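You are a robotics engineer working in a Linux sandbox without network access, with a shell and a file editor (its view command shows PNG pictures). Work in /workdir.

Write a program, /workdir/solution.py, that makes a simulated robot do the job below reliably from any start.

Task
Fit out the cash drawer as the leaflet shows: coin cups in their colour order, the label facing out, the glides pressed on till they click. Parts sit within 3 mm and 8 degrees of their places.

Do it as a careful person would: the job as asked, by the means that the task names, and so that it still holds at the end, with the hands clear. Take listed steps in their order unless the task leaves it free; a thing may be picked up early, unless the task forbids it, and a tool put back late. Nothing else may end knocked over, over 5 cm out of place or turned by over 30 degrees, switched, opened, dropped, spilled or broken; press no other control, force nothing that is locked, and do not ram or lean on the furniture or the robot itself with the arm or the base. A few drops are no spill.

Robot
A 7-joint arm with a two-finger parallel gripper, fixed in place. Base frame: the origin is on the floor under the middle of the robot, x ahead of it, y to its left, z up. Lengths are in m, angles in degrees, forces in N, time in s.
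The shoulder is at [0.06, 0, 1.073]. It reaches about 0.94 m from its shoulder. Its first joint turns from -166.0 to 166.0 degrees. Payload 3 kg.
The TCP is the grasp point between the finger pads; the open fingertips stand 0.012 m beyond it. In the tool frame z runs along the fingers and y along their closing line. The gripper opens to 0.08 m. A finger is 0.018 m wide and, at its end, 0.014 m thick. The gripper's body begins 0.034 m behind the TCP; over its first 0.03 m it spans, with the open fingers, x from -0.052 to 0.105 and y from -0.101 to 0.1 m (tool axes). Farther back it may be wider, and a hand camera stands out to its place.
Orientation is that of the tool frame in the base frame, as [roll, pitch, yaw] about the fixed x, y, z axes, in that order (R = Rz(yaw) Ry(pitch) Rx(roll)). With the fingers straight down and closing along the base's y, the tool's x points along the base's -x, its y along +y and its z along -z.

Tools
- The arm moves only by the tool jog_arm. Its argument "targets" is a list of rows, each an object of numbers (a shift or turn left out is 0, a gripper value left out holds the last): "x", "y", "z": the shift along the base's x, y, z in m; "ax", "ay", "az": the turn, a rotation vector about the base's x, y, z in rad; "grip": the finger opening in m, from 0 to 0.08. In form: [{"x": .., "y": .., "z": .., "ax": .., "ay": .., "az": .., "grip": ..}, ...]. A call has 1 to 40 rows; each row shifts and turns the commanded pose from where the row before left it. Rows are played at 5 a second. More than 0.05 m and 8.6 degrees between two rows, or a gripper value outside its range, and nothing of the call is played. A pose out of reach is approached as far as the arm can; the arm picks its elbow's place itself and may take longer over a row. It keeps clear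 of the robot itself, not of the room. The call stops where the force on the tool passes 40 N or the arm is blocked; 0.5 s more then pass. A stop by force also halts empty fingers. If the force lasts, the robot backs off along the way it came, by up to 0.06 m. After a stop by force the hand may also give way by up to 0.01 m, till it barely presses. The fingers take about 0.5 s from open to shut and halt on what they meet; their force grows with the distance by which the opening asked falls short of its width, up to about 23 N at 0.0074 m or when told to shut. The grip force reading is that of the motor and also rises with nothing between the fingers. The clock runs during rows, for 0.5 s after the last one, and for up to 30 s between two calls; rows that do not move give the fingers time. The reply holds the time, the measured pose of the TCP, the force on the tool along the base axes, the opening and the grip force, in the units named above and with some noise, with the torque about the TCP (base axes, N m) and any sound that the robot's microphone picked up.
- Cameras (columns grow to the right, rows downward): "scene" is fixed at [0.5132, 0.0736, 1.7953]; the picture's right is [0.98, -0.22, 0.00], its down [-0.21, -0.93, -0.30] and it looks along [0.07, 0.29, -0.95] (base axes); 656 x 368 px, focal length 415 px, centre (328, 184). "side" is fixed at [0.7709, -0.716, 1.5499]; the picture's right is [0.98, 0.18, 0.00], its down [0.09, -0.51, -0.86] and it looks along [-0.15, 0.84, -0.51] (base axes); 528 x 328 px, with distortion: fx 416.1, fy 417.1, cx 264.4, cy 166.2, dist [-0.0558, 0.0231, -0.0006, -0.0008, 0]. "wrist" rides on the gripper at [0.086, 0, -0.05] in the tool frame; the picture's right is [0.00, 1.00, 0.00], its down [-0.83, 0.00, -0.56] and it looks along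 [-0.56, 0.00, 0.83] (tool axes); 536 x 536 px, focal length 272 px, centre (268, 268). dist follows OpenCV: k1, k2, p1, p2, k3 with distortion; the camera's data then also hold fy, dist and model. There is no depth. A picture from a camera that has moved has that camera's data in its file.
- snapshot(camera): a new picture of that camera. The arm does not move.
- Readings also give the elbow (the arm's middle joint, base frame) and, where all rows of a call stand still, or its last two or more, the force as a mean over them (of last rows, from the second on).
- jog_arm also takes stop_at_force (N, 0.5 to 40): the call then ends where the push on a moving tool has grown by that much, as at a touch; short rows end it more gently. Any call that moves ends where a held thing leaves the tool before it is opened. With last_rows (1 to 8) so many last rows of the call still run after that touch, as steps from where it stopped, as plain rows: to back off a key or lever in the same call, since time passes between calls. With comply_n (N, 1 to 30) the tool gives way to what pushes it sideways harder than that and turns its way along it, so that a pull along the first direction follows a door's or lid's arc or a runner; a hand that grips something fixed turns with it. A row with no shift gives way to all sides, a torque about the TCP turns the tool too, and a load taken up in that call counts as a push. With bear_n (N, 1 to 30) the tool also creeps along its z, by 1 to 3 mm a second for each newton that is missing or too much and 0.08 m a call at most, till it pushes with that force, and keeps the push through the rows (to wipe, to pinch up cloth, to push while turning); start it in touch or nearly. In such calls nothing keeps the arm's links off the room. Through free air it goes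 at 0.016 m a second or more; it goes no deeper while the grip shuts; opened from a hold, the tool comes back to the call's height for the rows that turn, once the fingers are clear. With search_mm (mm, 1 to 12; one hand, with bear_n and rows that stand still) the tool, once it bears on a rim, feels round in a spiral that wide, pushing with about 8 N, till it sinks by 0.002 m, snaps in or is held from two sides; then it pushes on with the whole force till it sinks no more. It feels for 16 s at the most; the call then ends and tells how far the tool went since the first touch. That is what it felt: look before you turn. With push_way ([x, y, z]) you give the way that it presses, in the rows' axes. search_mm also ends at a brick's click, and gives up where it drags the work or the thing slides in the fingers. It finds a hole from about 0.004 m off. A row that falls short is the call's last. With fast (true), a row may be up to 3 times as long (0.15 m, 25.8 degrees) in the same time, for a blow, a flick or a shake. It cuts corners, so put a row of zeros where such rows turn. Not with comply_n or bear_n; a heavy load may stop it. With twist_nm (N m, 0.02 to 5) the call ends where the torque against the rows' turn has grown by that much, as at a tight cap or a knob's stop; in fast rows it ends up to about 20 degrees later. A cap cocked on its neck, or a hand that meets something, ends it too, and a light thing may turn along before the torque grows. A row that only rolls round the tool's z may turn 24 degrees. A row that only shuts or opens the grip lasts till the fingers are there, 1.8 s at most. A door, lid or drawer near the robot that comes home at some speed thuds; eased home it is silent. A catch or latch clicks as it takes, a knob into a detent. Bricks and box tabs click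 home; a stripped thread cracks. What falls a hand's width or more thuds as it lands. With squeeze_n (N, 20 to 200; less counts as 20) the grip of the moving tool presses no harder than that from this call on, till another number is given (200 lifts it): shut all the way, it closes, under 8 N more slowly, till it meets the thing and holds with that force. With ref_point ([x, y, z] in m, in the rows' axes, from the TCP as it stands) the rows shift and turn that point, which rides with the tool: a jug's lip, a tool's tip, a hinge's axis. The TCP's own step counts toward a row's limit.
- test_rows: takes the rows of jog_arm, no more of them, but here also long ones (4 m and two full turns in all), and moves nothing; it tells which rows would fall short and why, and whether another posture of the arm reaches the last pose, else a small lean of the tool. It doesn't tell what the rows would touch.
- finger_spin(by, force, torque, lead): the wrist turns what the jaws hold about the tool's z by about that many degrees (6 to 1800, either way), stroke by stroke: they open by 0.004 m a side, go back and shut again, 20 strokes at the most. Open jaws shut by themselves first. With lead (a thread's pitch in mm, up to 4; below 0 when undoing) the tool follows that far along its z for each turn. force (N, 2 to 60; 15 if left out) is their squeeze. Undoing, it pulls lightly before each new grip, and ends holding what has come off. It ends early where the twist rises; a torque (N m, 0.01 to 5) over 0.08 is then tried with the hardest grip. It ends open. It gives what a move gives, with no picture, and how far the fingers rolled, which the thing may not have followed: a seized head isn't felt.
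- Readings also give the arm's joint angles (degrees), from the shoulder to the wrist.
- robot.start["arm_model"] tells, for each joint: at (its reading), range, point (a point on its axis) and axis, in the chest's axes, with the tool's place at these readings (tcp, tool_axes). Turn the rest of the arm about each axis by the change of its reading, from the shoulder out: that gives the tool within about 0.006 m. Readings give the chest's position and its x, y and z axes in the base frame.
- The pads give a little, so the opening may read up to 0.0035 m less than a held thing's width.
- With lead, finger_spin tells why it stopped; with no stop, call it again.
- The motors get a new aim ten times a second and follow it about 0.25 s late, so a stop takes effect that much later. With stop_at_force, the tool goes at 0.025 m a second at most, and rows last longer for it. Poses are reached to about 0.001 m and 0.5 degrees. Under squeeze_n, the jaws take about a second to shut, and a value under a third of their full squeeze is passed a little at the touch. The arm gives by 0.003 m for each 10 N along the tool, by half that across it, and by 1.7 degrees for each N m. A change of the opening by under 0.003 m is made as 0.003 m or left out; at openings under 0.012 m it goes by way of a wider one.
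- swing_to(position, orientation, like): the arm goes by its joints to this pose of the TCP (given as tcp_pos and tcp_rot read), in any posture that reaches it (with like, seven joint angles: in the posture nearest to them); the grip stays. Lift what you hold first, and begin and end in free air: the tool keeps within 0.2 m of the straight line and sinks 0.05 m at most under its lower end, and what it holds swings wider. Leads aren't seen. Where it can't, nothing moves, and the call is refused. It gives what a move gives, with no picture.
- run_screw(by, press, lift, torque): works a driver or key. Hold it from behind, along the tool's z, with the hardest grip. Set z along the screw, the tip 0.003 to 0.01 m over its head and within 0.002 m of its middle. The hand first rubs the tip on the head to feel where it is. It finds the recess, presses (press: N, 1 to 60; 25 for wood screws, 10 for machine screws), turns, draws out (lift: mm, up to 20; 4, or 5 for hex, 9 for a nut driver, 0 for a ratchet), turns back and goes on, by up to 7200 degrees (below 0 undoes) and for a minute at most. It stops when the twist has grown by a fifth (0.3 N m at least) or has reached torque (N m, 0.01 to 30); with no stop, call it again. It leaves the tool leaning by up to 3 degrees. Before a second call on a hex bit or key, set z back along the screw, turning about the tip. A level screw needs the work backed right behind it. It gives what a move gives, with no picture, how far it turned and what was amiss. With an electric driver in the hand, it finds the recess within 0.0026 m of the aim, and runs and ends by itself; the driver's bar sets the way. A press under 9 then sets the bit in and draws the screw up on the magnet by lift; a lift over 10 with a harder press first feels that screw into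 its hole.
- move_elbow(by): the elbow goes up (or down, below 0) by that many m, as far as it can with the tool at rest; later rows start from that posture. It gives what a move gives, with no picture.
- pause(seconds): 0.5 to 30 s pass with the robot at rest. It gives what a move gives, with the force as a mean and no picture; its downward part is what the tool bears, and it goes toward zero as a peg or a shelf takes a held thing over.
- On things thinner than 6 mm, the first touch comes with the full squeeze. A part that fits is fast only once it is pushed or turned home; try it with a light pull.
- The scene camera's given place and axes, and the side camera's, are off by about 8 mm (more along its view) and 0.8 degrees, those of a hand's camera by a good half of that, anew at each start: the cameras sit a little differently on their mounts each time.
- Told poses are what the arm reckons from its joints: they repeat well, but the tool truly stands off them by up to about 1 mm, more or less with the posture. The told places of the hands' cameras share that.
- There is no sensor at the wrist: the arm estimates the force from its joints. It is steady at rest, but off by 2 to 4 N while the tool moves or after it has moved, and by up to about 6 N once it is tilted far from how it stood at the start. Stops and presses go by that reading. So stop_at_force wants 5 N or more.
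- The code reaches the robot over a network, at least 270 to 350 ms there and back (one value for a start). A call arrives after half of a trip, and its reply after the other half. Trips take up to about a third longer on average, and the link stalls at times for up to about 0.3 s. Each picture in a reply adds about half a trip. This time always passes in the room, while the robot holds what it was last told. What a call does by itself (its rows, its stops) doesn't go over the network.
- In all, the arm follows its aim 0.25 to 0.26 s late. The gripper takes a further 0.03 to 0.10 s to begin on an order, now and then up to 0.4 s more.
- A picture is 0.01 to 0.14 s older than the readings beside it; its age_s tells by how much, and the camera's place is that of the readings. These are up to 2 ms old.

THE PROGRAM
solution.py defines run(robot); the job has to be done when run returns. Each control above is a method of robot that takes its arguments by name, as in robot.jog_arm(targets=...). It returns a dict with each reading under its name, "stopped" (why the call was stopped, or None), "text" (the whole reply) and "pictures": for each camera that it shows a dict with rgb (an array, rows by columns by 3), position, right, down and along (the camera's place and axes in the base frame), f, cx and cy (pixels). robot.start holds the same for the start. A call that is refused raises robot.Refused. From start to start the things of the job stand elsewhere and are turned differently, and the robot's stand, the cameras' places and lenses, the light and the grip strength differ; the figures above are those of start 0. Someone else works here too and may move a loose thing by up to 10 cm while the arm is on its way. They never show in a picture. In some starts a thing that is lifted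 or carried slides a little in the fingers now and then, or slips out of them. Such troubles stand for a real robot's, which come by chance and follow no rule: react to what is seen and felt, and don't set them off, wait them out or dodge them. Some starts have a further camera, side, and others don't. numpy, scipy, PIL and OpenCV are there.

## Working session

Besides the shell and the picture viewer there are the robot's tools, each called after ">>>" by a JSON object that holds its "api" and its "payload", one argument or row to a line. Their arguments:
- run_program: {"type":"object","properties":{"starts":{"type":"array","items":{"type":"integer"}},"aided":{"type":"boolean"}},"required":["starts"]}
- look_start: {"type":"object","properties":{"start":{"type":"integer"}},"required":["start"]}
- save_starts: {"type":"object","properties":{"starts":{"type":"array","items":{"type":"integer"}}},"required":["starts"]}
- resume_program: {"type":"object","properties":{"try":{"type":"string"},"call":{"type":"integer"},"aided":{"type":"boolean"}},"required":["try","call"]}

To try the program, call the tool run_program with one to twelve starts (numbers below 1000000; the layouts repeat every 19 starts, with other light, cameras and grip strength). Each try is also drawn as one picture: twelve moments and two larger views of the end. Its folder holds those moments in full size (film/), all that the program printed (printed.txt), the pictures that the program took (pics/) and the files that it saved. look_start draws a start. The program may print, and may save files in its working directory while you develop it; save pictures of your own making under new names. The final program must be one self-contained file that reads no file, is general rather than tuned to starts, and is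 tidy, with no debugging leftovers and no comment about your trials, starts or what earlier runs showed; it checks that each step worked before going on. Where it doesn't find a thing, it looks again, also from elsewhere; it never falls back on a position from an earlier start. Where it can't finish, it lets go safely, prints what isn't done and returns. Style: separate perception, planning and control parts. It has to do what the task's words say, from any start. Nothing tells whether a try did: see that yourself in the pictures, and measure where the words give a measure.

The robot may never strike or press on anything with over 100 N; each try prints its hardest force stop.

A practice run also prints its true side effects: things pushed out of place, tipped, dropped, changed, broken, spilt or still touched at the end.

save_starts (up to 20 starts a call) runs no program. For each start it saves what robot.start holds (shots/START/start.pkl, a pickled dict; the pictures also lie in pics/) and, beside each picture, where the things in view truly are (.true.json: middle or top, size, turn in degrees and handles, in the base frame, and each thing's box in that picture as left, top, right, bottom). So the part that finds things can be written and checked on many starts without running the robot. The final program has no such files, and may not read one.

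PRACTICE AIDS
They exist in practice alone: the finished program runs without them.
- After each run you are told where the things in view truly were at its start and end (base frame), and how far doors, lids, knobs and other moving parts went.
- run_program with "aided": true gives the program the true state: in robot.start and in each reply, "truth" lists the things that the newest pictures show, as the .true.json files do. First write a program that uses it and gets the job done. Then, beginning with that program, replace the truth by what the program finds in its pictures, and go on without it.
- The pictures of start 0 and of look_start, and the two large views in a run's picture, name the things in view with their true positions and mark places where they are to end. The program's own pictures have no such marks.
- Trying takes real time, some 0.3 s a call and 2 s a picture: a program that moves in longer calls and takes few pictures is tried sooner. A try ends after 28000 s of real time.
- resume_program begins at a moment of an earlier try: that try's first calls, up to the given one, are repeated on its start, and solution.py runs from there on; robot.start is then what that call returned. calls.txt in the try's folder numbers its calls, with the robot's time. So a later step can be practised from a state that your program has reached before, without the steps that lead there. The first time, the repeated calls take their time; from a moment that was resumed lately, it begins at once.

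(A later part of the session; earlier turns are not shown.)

```bash
cd /workdir && wc -l src/*.py
```

```text
    28 src/00_head.py
   249 src/10_geometry.py
   185 src/20_shapes.py
   118 src/25_kinds.py
   186 src/30_pictures.py
    59 src/35_search.py
    53 src/40_drawer.py
    95 src/45_colours.py
    92 src/47_fallen.py
    78 src/48_plates.py
   269 src/50_bench.py
   305 src/60_planning.py
    72 src/70_arm.py
   253 src/75_hand.py
   205 src/80_job.py
  2247 total
```

```bash
cd /workdir && cat src/60_planning.py
```

```text
# ----------------------------------------------------------------------------
# Planning: poses that the arm reaches and that touch nothing
# ----------------------------------------------------------------------------

TWIST_RANGE = (-188.0, 98.0)
SKYLINE = 80.0


def hand_pose(position, heading, lean=0.0):
    """Fingers down, the camera looking toward the heading; a lean swings the fingertips that way."""
    return upright(*position, heading) @ pose(turn=(0, 180, 0)) @ pose(turn=(0, -lean, 0))


def tip_depth(lean):
    """How far the fingertips reach below the tool's point."""
    return FINGERTIP * math.cos(math.radians(lean)) + 8 * abs(math.sin(math.radians(lean)))


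def way_out(tool):
    """The direction in which open fingers leave a part: up, unless their closing line slopes."""
    return Z if abs(tool[2, 1]) < 0.1 else -tool[:3, 2]


def grip_pose(kind, heading, lean, higher=0.0):
    """The tool's pose in the frame of a part that it holds."""
    x, y, z = kind.grip
    return hand_pose((x, y, max(z, kind.tips + tip_depth(lean)) + higher), heading, lean)


class Reach:
    """What the arm can reach, from the lengths in its model."""

    def __init__(self, start):
        model = start["arm_model"]
        axes, origin = np.array(start["chest axes"]), 1000 * np.array(start["chest position"])
        self.shoulder, elbow, wrist, tcp = 1000 * np.array([*(model["point"][i] for i in (1, 3, 4)), model["tcp"]]) @ axes + origin
        self.length = np.linalg.norm(elbow - self.shoulder) + np.linalg.norm(wrist - elbow)
        fingers = np.array(model["tool_axes"][2]) @ axes
        self.back, self.aside = (tcp - wrist) @ fingers, np.linalg.norm(np.cross(tcp - wrist, fingers))

    def slack(self, T):
        """How much farther the arm could stretch."""
        x, y, z = apply(inverse(T), self.shoulder)
        return self.length - math.hypot(math.hypot(x, y) - self.aside, z + self.back)

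    def bearing(self, position):
        return math.degrees(math.atan2(*(position - self.shoulder)[1::-1]))

    def posture(self, T):
        """Position, tilt of the fingers as a rotation vector, and twist of the last joint."""
        axis = np.cross(-Z, T[:3, 2])
        tilt = unit(axis) * math.degrees(math.atan2(np.linalg.norm(axis), -T[2, 2]))
        heading = yaw_of(pose(turn=-tilt) @ T) + 180
        middle = np.mean(TWIST_RANGE)
        return np.r_[T[:3, 3], tilt, middle + wrap(self.bearing(T[:3, 3]) - heading - middle)]

    def tool(self, posture):
        return moved(hand_pose(posture[:3], self.bearing(posture[:3]) - posture[6]), np.r_[0, 0, 0, posture[3:6]])

    def allows(self, T, slack=3.0):
        return self.slack(T) >= slack and TWIST_RANGE[0] <= self.posture(T)[6] <= TWIST_RANGE[1]


class Planner:
    """Chooses viewpoints, grips and routes among the things on the bench."""

    def __init__(self, reach, bench):
        self.reach, self.bench = reach, bench

    def clearance(self, points, but=None):
        """The distance from points to the nearest thing."""
        least = np.inf
        for shape, T in self.bench.things(but):
            local, corners = apply(inverse(T), points), np.vstack(shape.corners)
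            near = ((local > corners.min(0) - 25) & (local < corners.max(0) + 25)).all(1)
            if near.any():
                least = min(least, shape.distance(local[near]))
        return least

    def viewpoint(self, target, heading, distance, lean=0.0):
        """A pose from which the camera looks at a point of the drawer's frame, about as asked."""
        hand = hand_points(80)
        choices = grid(span(90, 10), np.arange(0, 45, 5), (0, 30, 60))
        for turn, more, back in choices[np.argsort(abs(choices) @ (1, 1.5, 1))]:
            T = self.bench.drawer @ hand_pose(target, heading + turn, lean + more)
            T = T @ pose(-apply(self.bench.lens, (distance + back) * Z))
            points = apply(T, hand)
            if (self.reach.allows(T, 15) and points[:, 2].min() > self.bench.drawer[2, 3] + SKYLINE
                    and self.clearance(points) > 20):
                return T
        raise Setback("no viewpoint is within reach")

    def rating(self, T, part, opening, least):
        """The cost of a tool pose at a part; infinite if the arm can't take it or the hand has not the least room."""
        hand = hand_points(opening)
        body = apply(inverse(self.bench.drawer) @ T, hand[hand[:, 2] < -30])
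        over_boards = body[body[:, 1] > TABLE_EDGE - 15, 2].min(initial=99) - max(LOOSE)
        if over_boards < least or not self.reach.allows(T):
            return np.inf
        room = min(self.clearance(apply(T, hand), part), over_boards)
        cost = 0.5 * max(0, 25 - self.reach.slack(T)) + 2 * max(0, 5 - room) + 0.02 * abs(self.reach.posture(T)[6])
        cost += 50 * sum(np.linalg.norm(T[:3, 3] - B[:3, 3]) < 12 and abs(T[:3, 1] @ B[:3, 1]) > 0.87 for B in self.bench.blocked)
        return cost if room > least else np.inf

    def hold(self, part, start, goal):
        """The best hold for carrying a part from a pose to a goal pose, which may be None.

        Gives the tool's pose in the part's frame and the goal turned as suits the arm, or None.
        """
        kind, best, least = part.kind, None, np.inf
        turns = np.arange(0, 360, kind.period or 10)

        @functools.cache
        def cost(at_goal, *grip):
            T = (goal if at_goal else levelled(start, kind.grip)) @ grip_pose(kind, *grip)
            if at_goal and kind is LABEL:
                T = shifted(T, max(0.0, self.bench.drawer[2, 3] + RIM + 18 - T[2, 3]) * Z)
            return self.rating(T, part, opening_for(kind.width), 0.5 if at_goal or goal is None else 2.0)

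        for price, *way in sorted((0.4 * abs(lean) + higher, lean, higher) for lean in span(48, 4) for higher in {0, kind.leeway}):
            for heading in kind.headings if price < least else ():
                first = price + cost(False, heading, *way)
                for turn in turns if first < least else ():
                    total = first + (0 if goal is None else cost(True, (heading + turn) % 360, *way))
                    if total < least:
                        best, least = (grip_pose(kind, heading, *way), goal if goal is None else goal @ upright(0, 0, 0, turn)), total
        return best

    def free_spots(self, part):
        """Spots well within the boards' edges with nothing else near, the nearest to a part first."""
        spots = [grid(np.linspace(low[0] + 55, high[0] - 55, 3), np.linspace(low[1] + 55, high[1] - 55, 6), high[2:])
                 for low, high in BOARDS]
        spots = [spot for spot in apply(self.bench.drawer, np.vstack(spots)) if self.clearance(spot[None] + Z, part) > 24]
        return sorted(spots, key=lambda spot: np.linalg.norm(spot - part.pose[:3, 3]))

    def stopover(self, part, goal):
        """A hold and a free spot for setting a part down where it can be gripped anew for its goal."""
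        kind, first = part.kind, self.hold(part, part.pose, None)
        for spot in self.free_spots(part)[:12] if first and kind.is_loose else ():
            for turn in sorted(span(180, 30), key=abs):
                T = upright(*spot, yaw_of(part.pose) + turn)
                if (self.rating(T @ first[0], part, opening_for(kind.width), 0.5) < 8
                        and self.clearance(apply(T, kind.samples), part) > 6 and self.hold(part, T, goal)):
                    return first[0], T
        raise NoRoom(f"the {kind.name} can't be gripped where it is")

    def off_ground(self, points):
        return GROUND.distance(apply(inverse(self.bench.drawer), points))

    def pinches(self, part):
        """(cost, tool pose in the part's frame, width) for the ways in which a fallen part can be gripped from above."""
        kind, back = part.kind, inverse(part.pose)
        ground = apply(part.pose, kind.corners)[:, 2].min()
        for point, axes, width in kind.pinches:
            point, hand = apply(part.pose, point), hand_points(opening_for(width))
            slopes = {round(math.degrees(math.atan2(-x, y)) / 3) * 3: abs(z)
                      for x, y, z in sorted(np.array(axes) @ back[:3, :3], key=lambda axis: -abs(axis[2])) if abs(z) < 0.3}
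            for (heading, slope), turn, lean in itertools.product(slopes.items(), (0, 180), span(48, 8)):
                least = max(0.0, ground + 1.5 + tip_depth(lean) - point[2])
                for higher, aside in itertools.product({max(least, up) for up in (0, 5, 9) if least < 10}, (0, -4, 4)):
                    T = hand_pose(point + higher * Z, heading + turn, lean) @ pose(aside * X)
                    if self.off_ground(apply(T, hand)) > 1 and kind.shape.distance(apply(back @ T, hand)) > 0.3:
                        cost = self.rating(T, part, opening_for(width), 0.5)
                        yield cost + 30 * slope + 1.5 * (higher + abs(aside)), back @ T, width

    def righting(self, part):
        """A grip on a fallen part, its width, and a tool pose in which the part stands on a free spot as upright as can be."""
        ways = [(cost + tilt_of(hand_pose((0, 0, 0), 0, lean) @ inverse(grip)), grip, width, lean)
                for cost, grip, width in self.pinches(part) if cost < np.inf for lean in np.arange(-48, 33, 4)]
        spots = self.free_spots(part)
        for _, grip, width, lean in sorted(ways, key=lambda way: way[0]):
            body, hand = apply(inverse(grip), part.kind.samples), hand_points(opening_for(width))
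            for spot, heading in itertools.product(spots, range(0, 360, 30)):
                T = hand_pose(spot, heading, lean)
                T = shifted(T, (spot - apply(T @ inverse(grip), part.kind.middle)) * (1, 1, 0))
                T = shifted(T, (spot[2] - apply(T, np.vstack([body, hand[hand[:, 2] > -30]]))[:, 2].min()) * Z)
                if self.rating(T, part, opening_for(width), 4.0) < 8 and self.clearance(apply(T, body), part) > 12:
                    return grip, width, T
        raise NoRoom(f"the fallen {part.kind.name} can't be gripped where it lies")

    def plate_rating(self, T, part, opening):
        """The cost of a tool pose at a fallen plate; infinite if the hand would touch the plate or what it lies on."""
        points = apply(T, hand_points(opening))
        if (TABLE.distance(apply(inverse(self.bench.drawer), points)) < 0 or self.off_ground(points) < 0
                or part.kind.shape.distance(apply(inverse(part.pose), points)) < 1.5):
            return np.inf
        return self.rating(T, part, opening, 0.5)

    def face_grips(self, part):
        """Ways to take a fallen plate by its faces, best first: tool pose, opening, and the grip that comes of it.

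        The fingers may stand askew of the plate, which they turn as they shut.
        """
        kind, ways = part.kind, collections.defaultdict(list)
        length, _, height = kind.size
        for x, overlap, heading, lean in itertools.product(span(0.36, 0.09) * length, (28, 20, 15, 13, 11), (0, 180), (0, -15, 15)):
            point = (x, 0, max(height + FINGERTIP - overlap, kind.grip[2]))
            grip, at_home = hand_pose(point, heading, lean), None
            for skew in span(45, 15):
                T, opening = part.pose @ about(point, (0, 0, 0, skew, 0, 0)) @ grip, 14 + abs(skew) // 2
                cost = self.plate_rating(T, part, opening) if T[2, 2] < 0.2 else np.inf
                if cost < np.inf:
                    at_home = at_home or self.rating(part.home @ grip, part, opening_for(kind.width), 0.5)
                    cost += at_home + 0.3 * (abs(skew) + abs(lean)) + 20 * abs(x) / length - overlap / 2
                    ways[heading, lean, skew, x > 0].append((cost, T, opening, grip))
        best = [min(alike, key=lambda way: way[0]) for alike in ways.values()]
        return [way for cost, *way in sorted(best, key=lambda way: way[0]) if cost < np.inf]

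    def edge_grips(self, part):
        """(cost, tool pose in the part's frame, width) for the ways in which a lying plate can be taken by its edges."""
        kind, down = part.kind, -np.sign(part.pose[2, 1]) * Y
        spans = [(Z, x) for x in span(0.3, 0.06) * kind.size[0]] + [(X, 0)] * (not kind.is_long)
        for (across, x), side, lean, depth in itertools.product(spans, (1, -1), (0, -15, 15), (8.6, 5, 2, 0)):
            grip, width = pose(kind.middle + x * X), across @ kind.size
            grip[:3, :3] = np.c_[np.cross(side * across, down), side * across, down]
            T = part.pose @ grip @ pose(turn=(0, lean, 0)) @ pose((depth - FINGERTIP) * Z)
            T = hand_pose(T[:3, 3], yaw_of(T) + 180) if tilt_of(T) > 176 else T
            cost = self.plate_rating(T, part, opening_for(width)) + 0.5 * abs(lean) + 20 * abs(x) / kind.size[0] - 2 * depth
            if cost < np.inf:
                yield cost, inverse(part.pose) @ T @ pose(2 * Z * (depth < 3)), width

    def laying_out(self, part):
        """A grip on a lying plate's edges, its width, and a tool pose in which the plate's top juts over the table's edge."""
        flat = pose((0, 0.61 * part.kind.size[2], 1), (90, 0, 0)) @ upright(0, 0, 0, 180 * (part.pose[2, 1] < 0))
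        for _, grip, width in sorted(self.edge_grips(part), key=lambda way: way[0]):
            for x in (310 - part.kind.size[0] / 10, 260, 230):
                T = self.bench.drawer @ pose((x, TABLE_EDGE, 0), (12, 0, 0)) @ flat @ grip
                if self.rating(T, part, opening_for(width), 2.0) < np.inf:
                    return grip, width, T
        raise NoRoom(f"the fallen {part.kind.name} can't be gripped where it lies")

    def slides(self, part):
        """The shifts, the shortest first, after which a lying plate could be taken by its edges."""
        drawer, start = self.bench.drawer, part.pose
        heights = height_map([*self.bench.solids(part), *GROUND.corners], 0)
        sides = plate_outline(part.kind, (inverse(drawer) @ start)[None])[0][0]
        flat = pose(turn=(math.copysign(90, start[2, 1]), 0, 0)) @ pose(-part.kind.middle)
        for way in np.vstack([circle(length, 0, 12) for length in (15, 30, 50, 80)]) if abs(start[2, 1]) > 0.7 else ():
            levels = [heights[cells(sides + share * way)].max() for share in (0.5, 0.75, 1)]
            part.pose = drawer @ upright(*(sides.mean(0) + way)[:2], levels[-1] + 1, yaw_of(inverse(drawer) @ start)) @ flat
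            fits = max(levels) < sides[:, 2].max() + 1 and sides[:, 1].mean() + way[1] > TABLE_EDGE + 20 and any(self.edge_grips(part))
            part.pose = start
            if fits:
                yield drawer[:3, :3] @ way

    def escapes(self, part):
        """The shifts that draw a part into the open, the best first."""
        middle = apply(part.pose, part.kind.middle)

        def room(point):
            return min(self.clearance(point[None], part), self.off_ground(point + circle(0.1, 0, 1)) + 8, 35)

        ways = [way for way in np.vstack([circle(length, 0, 16) for length in (10, 20, 35)]) @ self.bench.drawer[:3, :3].T
                if all(room(middle + share * way) > room(middle) - 1 for share in (0.25, 0.5, 0.75))]
        return sorted(ways, key=lambda way: 0.05 * np.linalg.norm(way) - room(middle + way))

    def tug(self, part):
        """A pose of the shut fingers on top of a hemmed-in part, and a shift that frees it."""
        body = apply(part.pose, part.kind.shape.corners[0])
        middle, top = body.mean(0), body[:, 2].max()
        for way in self.slides(part) if part.kind.is_plate else self.escapes(part):
            for ahead, heading in itertools.product((0, 5), range(0, 360, 15)):
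                T = hand_pose((*middle[:2], top + FINGERTIP) + ahead * unit(way), heading)
                if all(self.rating(shifted(T, share * way), part, 0, 0.5) < np.inf for share in (0, 0.5, 1)):
                    return T, way
        raise Setback(f"the {part.kind.name} is hemmed in")

    def press_pose(self, part, tool):
        """The tool, turned as it is, with its fingertips on a part's crown; a thin edge gets one fingertip."""
        low = np.clip(-40 * tool[2, 0], -7, 7)
        aside = 6 if part.kind.width < 5 else 0
        return shifted(tool, apply(part.pose, part.kind.crown) - apply(tool, (low, aside, 12)))

    def relief(self, carried):
        """A map of the heights to keep above, in cells of the drawer's frame; it is low only for a carried part."""
        bench = self.bench
        if carried is None or any(map(bench.missing, KINDS)):
            return height_map(bench.solids(carried), SKYLINE)
        stores = [grid(kind.store[:2], kind.store[2:], [max(LOOSE) + kind.size[2]]) for kind in KINDS
                  if kind.is_loose and any(part is not carried for part in bench.spare(kind))]
        heights = height_map(bench.solids(carried) + stores, max(LOOSE))
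        return cv2.dilate(heights, cv2.getStructuringElement(cv2.MORPH_ELLIPSE, (13, 13))) + 3

    def route(self, start, goal, body, carried):
        """Poses that lead up, across and down to the goal, with the body's points clear of everything."""
        heights, length = self.relief(carried), 20 if carried else 40

        def raised(T):
            points = apply(inverse(self.bench.drawer) @ T, body)
            return shifted(T, max(0.0, (heights[cells(points)] - points[:, 2]).max()) * Z)

        first, last = self.reach.posture(raised(start)), self.reach.posture(raised(goal))
        porch = np.r_[apply(self.bench.drawer, (0, -110, 0))[:2], max(first[2], last[2]), 0, 0, 0]
        for corners in ([first, last], [first, np.r_[porch, first[6]], np.r_[porch, last[6]], last]):
            across = [raised(start)] + [raised(T) for a, b in zip(corners, corners[1:]) for T in self.sweep(a, b, length)]
            if all(self.reach.slack(T) > 0 and LEAFLET.distance(apply(inverse(self.bench.drawer) @ T, body)) > 4 for T in across):
                break
        poses = [start] + across + [goal]
        return [T for a, b in zip(poses, poses[1:]) if np.abs(change(a, b)).max() > 0.3 for T in steps(a, b, length + 2, 8)]

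    def sweep(self, a, b, length):
        way = b - a
        turn = abs(way[6] - wrap(self.reach.bearing(b[:3]) - self.reach.bearing(a[:3])))
        count = max(1, math.ceil(max(np.linalg.norm(way[:3]) / length, math.hypot(turn, *way[3:6]) / 7)))
        return [self.reach.tool(a + way * (i + 1) / count) for i in range(count)]
```

```bash
cd /workdir && cat src/80_job.py src/75_hand.py
```

```text
# ----------------------------------------------------------------------------
# Control: the steps of the job
# ----------------------------------------------------------------------------

# A view is the point looked at, the heading, the distance and the lean, in the drawer's frame.
OVERVIEW = ((0, -20, 30), 90, 300, 0)
SURVEY = [(AHEAD, ((0, -150, 30), 90, 200, 0)), (None, ((150, -40, 30), 10, 230, 0)),
          (RIGHT, ((300, -50, 20), 10, 270, -15)), (RIGHT, ((290, -60, 20), 90, 280, -15)),
          (LEAFLET, ((90, 170, 100), 90, 240, 25)),
          (LEFT, ((-290, -60, 20), 90, 280, -15)), (LEFT, ((-300, -50, 20), 180, 280, -15)),
          (None, ((-140, -40, 30), 180, 230, 15)), (AHEAD, ((0, -130, 30), 270, 200, -15))]


class Job:
    def __init__(self, robot):
        self.arm, self.reach = Arm(robot), Reach(robot.start)
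        self.cameras = list(robot.start["pictures"])
        self.bench = Bench(self.arm.picture())
        self.planner = Planner(self.reach, self.bench)
        self.hand = Hand(self.arm, self.planner)
        self.order, self.album = None, []

    def find_drawer(self):
        """Spots the drawer with all cameras, from several stands of the arm if need be, and confirms it from near."""
        arm, reach = self.arm, self.reach
        ahead = reach.bearing(arm.tool[:3, 3])
        for turn in (0, -45, 45, 0, -90, 90):
            for guess in spot_drawer([arm.picture(camera) for camera in self.cameras], reach.shoulder)[:2]:
                self.bench.drawer = guess
                picture = self.hand.look(*OVERVIEW)
                sight = catch_drawer(picture, guess, 42)
                if sight:
                    return picture, *sight
            stand = reach.posture(hand_pose(apply(upright(*reach.shoulder, ahead + turn), (330, 0, 90)), ahead + turn))
            arm.move(shifted(arm.tool, max(0.0, stand[2] - arm.tool[2, 3]) * Z), 40)
            arm.follow(self.planner.sweep(reach.posture(arm.tool), stand, 40))
        raise Setback("the drawer was not found")

    def survey(self):
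        """Looks at the drawer from all round to measure it and the camera; finds the parts and reads the leaflet."""
        bench, sights = self.bench, [self.find_drawer()]
        overview, seen, _ = sights[0]
        guess, pictures = upright(*seen[:3, 3], yaw_of(seen)), collections.defaultdict(list, {AHEAD: [overview]})
        self.album = [overview]
        for subject, view in SURVEY:
            bench.mount, bench.drawer = calibrate(sights, guess)
            picture = self.hand.look(*view)
            pictures[subject].append(picture)
            self.album += [picture] * (subject is not LEAFLET)
            sight = catch_drawer(picture, bench.drawer, 15)
            if sight:
                sights.append((picture, *sight))
        bench.mount, bench.drawer = calibrate(sights, guess)
        for picture in itertools.chain(*pictures.values()):
            picture.mounted(bench.mount)
        bench.balance(overview)
        for kind in KINDS:
            bench.search(kind, pictures[kind.store], kind.store)
        self.order = read_cup_order(pictures[LEAFLET][0], bench.drawer, bench.white)

    def read_leaflet(self):
        """Looks at the leaflet from other sides till the cups' order is clear."""
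        for x, distance in ((130, 170), (0, 200), (-120, 190), (60, 300)):
            if self.order is None:
                picture = self.hand.look((x, 160, 80), 90, distance, 25)
                self.order = read_cup_order(picture, self.bench.drawer, self.bench.white)
        if self.order is None:
            raise Setback("the cups' order could not be read")

    def views(self, point, distance, count):
        """Pictures of a point of the drawer's frame from several sides."""
        headings = (90, 10, 200) if point[0] > 0 else (90, 180, 340)
        return [self.hand.look(point, heading, distance, -15) for heading in headings[:count]]

    def look_round(self, kind, x, y):
        """Brings what is known of the parts round a place up to date; fallen ones of the kind are looked at from near."""
        bench, upset = self.bench, kind in self.bench.upset
        region = (x - 220, min(x + 220, RIGHT[1]), max(y - 220, RIGHT[2]), y + 220)
        pictures = self.views((x, y, 20), 280, 2 + upset)
        bench.forget_moved(pictures)
        for other in KINDS:
            if other is not kind and bench.missing(other):
                bench.search(other, pictures, region if other.is_loose else other.store)
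        for paint, point in bench.traces(kind, pictures, region) if upset else ():
            with contextlib.suppress(Setback):
                if not bench.missing(kind) or bench.identify(kind, self.views(apply(inverse(bench.drawer), point), 190, 3), paint, point):
                    break
        if bench.missing(kind):
            bench.search(kind, pictures, region if kind.is_loose else kind.store)

    def look_for_plate(self, kind):
        """Takes the survey's pictures again, and finds a plate by what has changed, or else back in its slot."""
        pairs = [(self.hand.look_from(before.tool), before) for before in self.album]
        if not self.bench.search_plates(kind, pairs):
            self.bench.search(kind, [pair[0] for pair in pairs], kind.store)

    def find(self, kind, colour):
        """A spare part of a kind; missing ones are looked for under the hand, on their board and then all round."""
        bench = self.bench
        if kind.is_plate and bench.missing(kind) and any(part.kind is kind and part.handled for part in bench.misses):
            with contextlib.suppress(Setback):
                self.look_for_plate(kind)
        here, home = apply(inverse(bench.drawer), self.arm.tool[:3, 3])[:2], np.reshape(kind.store, (2, 2)).mean(1)
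        around = sorted(grid((-300, 0, 300), (-150, 40)), key=lambda spot: np.linalg.norm(spot - here))
        for looks, spot in enumerate([here, home, *around]):
            if bench.spare(kind, colour) and (looks > 1 or not bench.missing(kind)):
                break
            if looks > 1:
                bench.upset.add(kind)
            with contextlib.suppress(Setback):
                self.look_round(kind, *spot)
        if not bench.spare(kind, colour):
            raise Setback(f"no {kind.name} was found")
        return min(bench.spare(kind, colour), key=lambda part: (bench.troubles(part) - 2.5 * bench.in_drawer(part),
                                                                part.fallen != kind.is_plate,
                                                                np.linalg.norm(part.pose[:3, 3] - self.reach.shoulder)))

    def fetch(self, part, place):
        """Takes a part so that it can be put in the place, by way of a stopover if need be; gives the place as turned."""
        for _ in range(5):
            goal = self.bench.drawer @ place
            hold = self.planner.hold(part, part.pose, goal)
            grip, target = hold or self.planner.stopover(part, goal)
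            if self.hand.sight(part, grip):
                self.hand.take(part, grip, part.kind.width)
                if hold:
                    return inverse(self.bench.drawer) @ target
                self.hand.set_down(target)
        raise Setback(f"the {part.kind.name} could not be taken")

    def secure(self, part, place, clicks):
        """Presses a part home or looks how it stands; tells whether it is in its place."""
        hand, kind = self.hand, part.kind
        if not kind.push:
            hand.rise(HOVER - CLEAR)
            picture = hand.picture()
            if not self.bench.refit(part, picture):
                return False
            error = change(self.bench.drawer_in(picture) @ place, part.pose)
            return np.linalg.norm(error[:2]) < 3 and abs(error[2]) < 2.5 and np.linalg.norm(error[3:]) < 6
        for force in (kind.push, kind.push + 7.5, kind.push + 15):
            proud, slide = hand.press(part, force)
            if -2.5 < proud < 1.8 and (kind is not GLIDE or self.arm.clicks > clicks):
                return True
            if not -2.5 < proud < 14 or slide > 4:
                return False
        return abs(proud) < 0.7

    def attempt(self, part, place):
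        """Brings a part a step on: out of a tight spot, to where it can be gripped well, or into its place."""
        hand, planner = self.hand, self.planner
        try:
            if not part.fallen:
                place, clicks = self.fetch(part, place), self.arm.clicks
                hand.insert(place)
                part.fitted = bool(self.secure(part, place, clicks))
                return
            if part.astray and hand.reslot(part, planner.face_grips(part)):
                return
            hand.shift(part, *(planner.laying_out(part) if part.astray else planner.righting(part)))
        except NoRoom:
            hand.drag(*planner.tug(part))
        self.bench.doubt(part)

    def fit(self, kind, place, colour):
        """Fits one part, and starts over if that goes wrong."""
        trouble = f"the {kind.name} does not sit in its place"
        for _ in range(12):
            part = self.find(kind, colour)
            try:
                self.attempt(part, place)
            except Setback as setback:
                trouble = str(setback)
                self.hand.withdraw()
                self.bench.doubt(part)
            if part.fitted:
                return
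        raise Setback(trouble)

    def run(self):
        self.survey()
        self.read_leaflet()
        for kind in KINDS:
            for i, place in enumerate(kind.places):
                self.fit(kind, place, self.order[i] if kind is CUP else None)
        self.hand.travel(self.planner.viewpoint(*OVERVIEW))

    def give_up(self):
        if self.bench.drawer is not None:
            self.hand.withdraw()

    def undone(self):
        counts = {kind: len(kind.places) - sum(p.kind is kind and p.fitted for p in self.bench.parts) for kind in KINDS}
        return ", ".join(f"{count} {kind.name}{'s' if count > 1 else ''}" for kind, count in counts.items() if count)


def run(robot):
    job = Job(robot)
    try:
        job.run()
    except (Setback, robot.Refused) as trouble:
        print(f"Stopped: {trouble}.")
        with contextlib.suppress(robot.Refused):
            job.give_up()
    print(f"Not fitted: {job.undone()}." if job.undone() else "The drawer is fitted out.")
# ----------------------------------------------------------------------------
# Control: taking, carrying, fitting and pressing a part
# ----------------------------------------------------------------------------

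TOUCH = 8.0
CLEAR, HOVER = 40.0, 55.0

# How a part is offered to its place, round by round: the gap at which it is lined up, and the sidesteps tried.
OFFERS = [(2, [(0, 0)]),
          (5, [(0, 0), (0.8, 0), (-0.8, 0), (0, 0.7), (0, -0.7)]),
          (9, [(0, 0), (0.8, 0.7), (-0.8, 0.7), (0.8, -0.7), (-0.8, -0.7), (1.6, 0), (-1.6, 0), (0, 1.4), (0, -1.4)])]


class Hand:
    """The arm among the things on the bench, with the part that it holds."""

    def __init__(self, arm, planner):
        self.arm, self.planner, self.bench = arm, planner, planner.bench
        self.part = self.held = self.width = None

    def travel(self, goal):
        body = hand_points(round(self.arm.opening))
        if self.part:
            kind = self.part.kind
            box = grid(*np.linspace(kind.corners.min(0), kind.corners.max(0), 8).T)
            body = np.vstack([body, apply(self.held, box) + kind.slide * Z])
        for _ in range(3):
            arrived = self.arm.follow(self.planner.route(self.arm.tool, goal, body, self.part))
            if self.arm.stopped:
                break
            self.arm.raise_elbow(45 if arrived else 0)
            if arrived:
                return
        raise Setback("the arm was stopped on its way")

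    def rise(self, by, length=8):
        return self.arm.move(shifted(self.arm.tool, by * Z), length)

    def sink(self, by):
        return self.arm.move(shifted(self.arm.tool, -max(by, 0.0) * Z), 1.5, stop_at_force=TOUCH)

    def approach(self, goal, heights):
        """Comes down to these heights over the goal, one after the other; False at a touch."""
        for height in heights:
            stage = shifted(goal, height * way_out(goal))
            if not self.arm.steer(stage, np.clip((self.arm.tool - stage)[:3, 3] @ way_out(goal) / 4, 1.0, 5.0), stop_at_force=TOUCH):
                return False
        return True

    def line_up(self, goal, within):
        """Backs off and comes in again till the tool stands right at the goal; False at a touch."""
        arm, away = self.arm, self.bench.drawer[:3, :3] @ (3, -1.5, 4)
        for _ in range(8):
            error = change(arm.tool, goal)
            if np.linalg.norm(error[:2]) < within and abs(error[3:]).max() < 0.45:
                break
            aim = moved(arm.tool, error * 0.5)
            if not arm.follow([shifted(aim, away), shifted(aim, away), aim], stop_at_force=TOUCH):
                return False
        return True

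    def picture(self):
        return self.arm.picture().mounted(self.bench.mount)

    def look_from(self, tool):
        self.arm.raise_elbow(20)
        self.travel(tool)
        self.arm.grip(80)
        return self.picture()

    def look(self, *view):
        return self.look_from(self.planner.viewpoint(*view))

    def sight(self, part, grip):
        """Hovers over a part and measures it; tells whether it stands about as was thought."""
        kind = part.kind
        before = part.stance @ grip
        self.travel(shifted(before, HOVER * Z) @ pose(57 * X * (kind is LONG_DIVIDER)))
        self.arm.grip(opening_for(kind.width))
        if not self.bench.refit(part, self.picture()):
            raise Setback(f"the {kind.name} is not where it was")
        return abs(change(before, part.stance @ grip)).max() < 5

    def grasps(self):
        return max(0.35 * self.width, self.width - 4) < self.arm.opening < 1.06 * self.width + 2

    def take(self, part, grip, width):
        arm, kind, goal = self.arm, part.kind, part.stance @ grip
        part.handled, self.width = True, width
        if not part.astray and (part.home is None or not self.bench.in_drawer(part)):
            part.home = part.pose
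        if not self.approach(goal, (26, 16, 6, 0)):
            arm.move(shifted(arm.tool, 1.5 * way_out(goal)), 8)
            if (arm.tool - goal)[:3, 3] @ way_out(goal) > 6:
                self.bench.blocked.append(goal)
                raise Setback(f"the fingers met something over the {kind.name}")
        arm.grip(0)
        miss = change(np.eye(4), inverse(arm.tool) @ part.pose @ grip)
        if part.astray:
            self.rise(10, 2)
        if not self.grasps():
            arm.grip(opening_for(width))
            self.bench.blocked.append(goal)
            raise Setback(f"the fingers missed the {kind.name}")
        self.part, self.held = part, offset(miss * (1, 0, 1, 0, 1, 0)) @ inverse(grip)
        if not self.rise(20, 4):
            raise Setback(f"the {kind.name} did not come up")

    def holding(self):
        if self.part and not self.grasps():
            self.part = None
        return self.part is not None

    def height(self):
        """The height of the held part's foot in the drawer's frame."""
        return (self.arm.tool @ self.held)[2, 3] - self.bench.drawer[2, 3]

    def confirm_hold(self):
        name = self.part.kind.name
        if not self.holding():
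            raise Setback(f"the {name} slipped out")

    def measure(self):
        """Looks at the held part and the drawer together; gives the drawer's pose."""
        part, picture = self.part, self.picture()
        self.confirm_hold()
        if not part.kind.is_long:
            self.held = self.bench.in_hand(part, picture, self.held)
        part.pose = picture.tool @ self.held
        return self.bench.drawer_in(picture)

    def offer(self, goal, gap, lead, lowest):
        """Lines the held part up at a height over a pose, and lowers it till it touches or is down to lowest."""
        level, back = goal[2, 3] - self.bench.drawer[2, 3], inverse(self.held)
        x, y, _, turn = lead[0] if lead else (0, 0, 0, 0)
        way = [goal @ pose((x, y, z - level), (0, turn, 0)) @ back for x, y, z, turn in [(x, y, gap, turn), *lead]]
        if self.approach(way[0], (5, 0)) and self.line_up(way[0], self.part.kind.play):
            stages = zip([self.arm.tool] + way[1:], way[1:])
            self.arm.follow([T for a, b in stages for T in steps(a, b, 1.0, 1.5)], stop_at_force=1.5 * TOUCH)
            self.sink(self.height() - lowest)

    def lower(self, place, mouth, entered, lowest=0.0, lead=()):
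        """Lowers the held part toward a place in the drawer's frame, and tries round it till its foot is below entered.

        A divider's slide in the fingers can't be seen; it shows in that it ends twice at one height far below the mouth.
        """
        kind, lowest, ends = self.part.kind, max(lowest, place[2, 3] - 1.5), []
        for gap, sidesteps in OFFERS:
            self.travel(self.bench.drawer @ shifted(place, (max(RIM, mouth) + 18 - place[2, 3]) * Z) @ inverse(self.held))
            drawer = self.measure()
            for x, y in sidesteps:
                self.offer(drawer @ shifted(place, (x, y, 0)), mouth + gap, lead, lowest)
                if self.height() > entered and gap > 5 and x == y == 0 and not kind.is_plate:
                    self.arm.feel(3.0, 10)
                    self.sink(self.height() - lowest)
                self.confirm_hold()
                end, aside = self.height(), np.linalg.norm((self.arm.tool @ self.held - drawer @ place)[:2, 3])
                again = kind.is_long and end < mouth - 26 and any(abs(end - other) < 0.8 for other in ends)
                if aside < 4.5 and (end < entered or again):
                    return shifted(self.bench.drawer @ place, ((drawer - self.bench.drawer) @ place)[:3, 3] * (1, 1, 0))
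                ends.append(end)
                self.rise(mouth + gap + 7 - end, 3)
        raise Setback(f"the {kind.name} does not go in")

    def insert(self, place):
        """Puts the held part into its place in the drawer and lets go."""
        kind = self.part.kind
        self.release(self.lower(place, kind.mouth, kind.entered, kind.lowest, kind.lead))

    def set_down(self, spot):
        """Stands the held part on a board, or in its slot there, and lets go."""
        place = inverse(self.bench.drawer) @ spot
        self.lower(place, place[2, 3] + SLOT_DEPTH, place[2, 3] + 9)
        self.release(spot)

    def reslot(self, part, ways):
        """Puts a fallen plate back in its slot, gripped in the first of these ways that the arm can follow, if any."""
        for tool, opening, grip in ways:
            hover = shifted(tool, HOVER * way_out(tool))
            if self.arm.could_follow(self.planner.route(self.arm.tool, hover, hand_points(80), None) + steps(hover, tool, 30)):
                self.travel(hover)
                self.arm.grip(opening)
                part.pose = tool @ inverse(grip)
                self.take(part, grip, part.kind.width)
                self.square_up(part.home @ pose((0, 6, SLOT_DEPTH)))
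                self.set_down(part.home)
                return True
        return False

    def square_up(self, spot):
        """Stands the held plate on a board, which levels it in the fingers and shows how deep they hold it."""
        self.travel(shifted(spot, 25 * Z) @ inverse(self.held))
        touched = not self.sink(45)
        self.confirm_hold()
        if not touched:
            raise Setback(f"the {self.part.kind.name} is not held as was thought")
        T = levelled(self.arm.tool @ self.held, inverse(self.held)[:3, 3])
        self.held = inverse(self.arm.tool) @ shifted(T, (spot - T)[2, 3] * Z)

    def shift(self, part, grip, width, tool):
        """Takes a fallen part, and sets it down with this pose of the tool."""
        self.travel(shifted(part.pose @ grip, HOVER * way_out(part.pose @ grip)))
        self.arm.grip(opening_for(width))
        self.take(part, grip, width)
        self.travel(shifted(tool, 20 * Z))
        self.confirm_hold()
        self.let_down(23)

    def let_down(self, depth):
        """Lowers the held part till it touches, by this much at most, and lets go."""
        if not self.sink(depth):
            self.rise(2)
        self.arm.grip(self.arm.opening + 4)
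        self.arm.rest(1.0)
        self.release(self.arm.tool @ self.held)

    def drag(self, tool, way):
        """Sets the shut fingers on a part with this pose of the tool, and draws it along the way."""
        self.travel(shifted(tool, HOVER * Z))
        self.arm.grip(0)
        if self.approach(tool, (26, 10)) and not self.sink(18):
            self.arm.move(shifted(self.arm.tool, way), 2, bear_n=TOUCH, stop_at_force=2 * TOUCH)
        self.rise(CLEAR)

    def release(self, at):
        self.arm.grip(opening_for(self.width))
        self.part.pose, self.part.astray, self.part = at, False, None
        self.rise(CLEAR)

    def press(self, part, force):
        """Presses on a part with the fingertips; gives how far it then stands above its place, and how far they slid."""
        arm, tool = self.arm, self.planner.press_pose(part, self.arm.tool)
        arm.grip(50 if part.kind is PULL else 0)
        arm.move(shifted(tool, (arm.tool[2, 3] - tool[2, 3]) * Z), 8)
        if self.approach(tool, (14,)):
            arm.steer(shifted(tool, -(force / 2 + 4) * Z), 1.2, stop_at_force=force)
        else:
            arm.move(shifted(arm.tool, (tool[2, 3] - 6 - arm.tool[2, 3]) * Z), 1.2, stop_at_force=force)
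        error = change(tool, arm.tool)
        self.rise(25)
        return error[2] - 0.8, np.linalg.norm(error[:2])

    def withdraw(self):
        """Puts back what it holds, and comes up clear of everything."""
        if self.holding():
            try:
                if tilt_of(self.part.home) > 10 or self.part.fallen:
                    raise Setback("the part has no place to go back to")
                self.set_down(self.part.home)
            except Setback:
                if self.holding():
                    self.let_down(self.height())
        self.rise(max(0.0, self.bench.drawer[2, 3] + SKYLINE + 30 - self.arm.tool[2, 3]))
```

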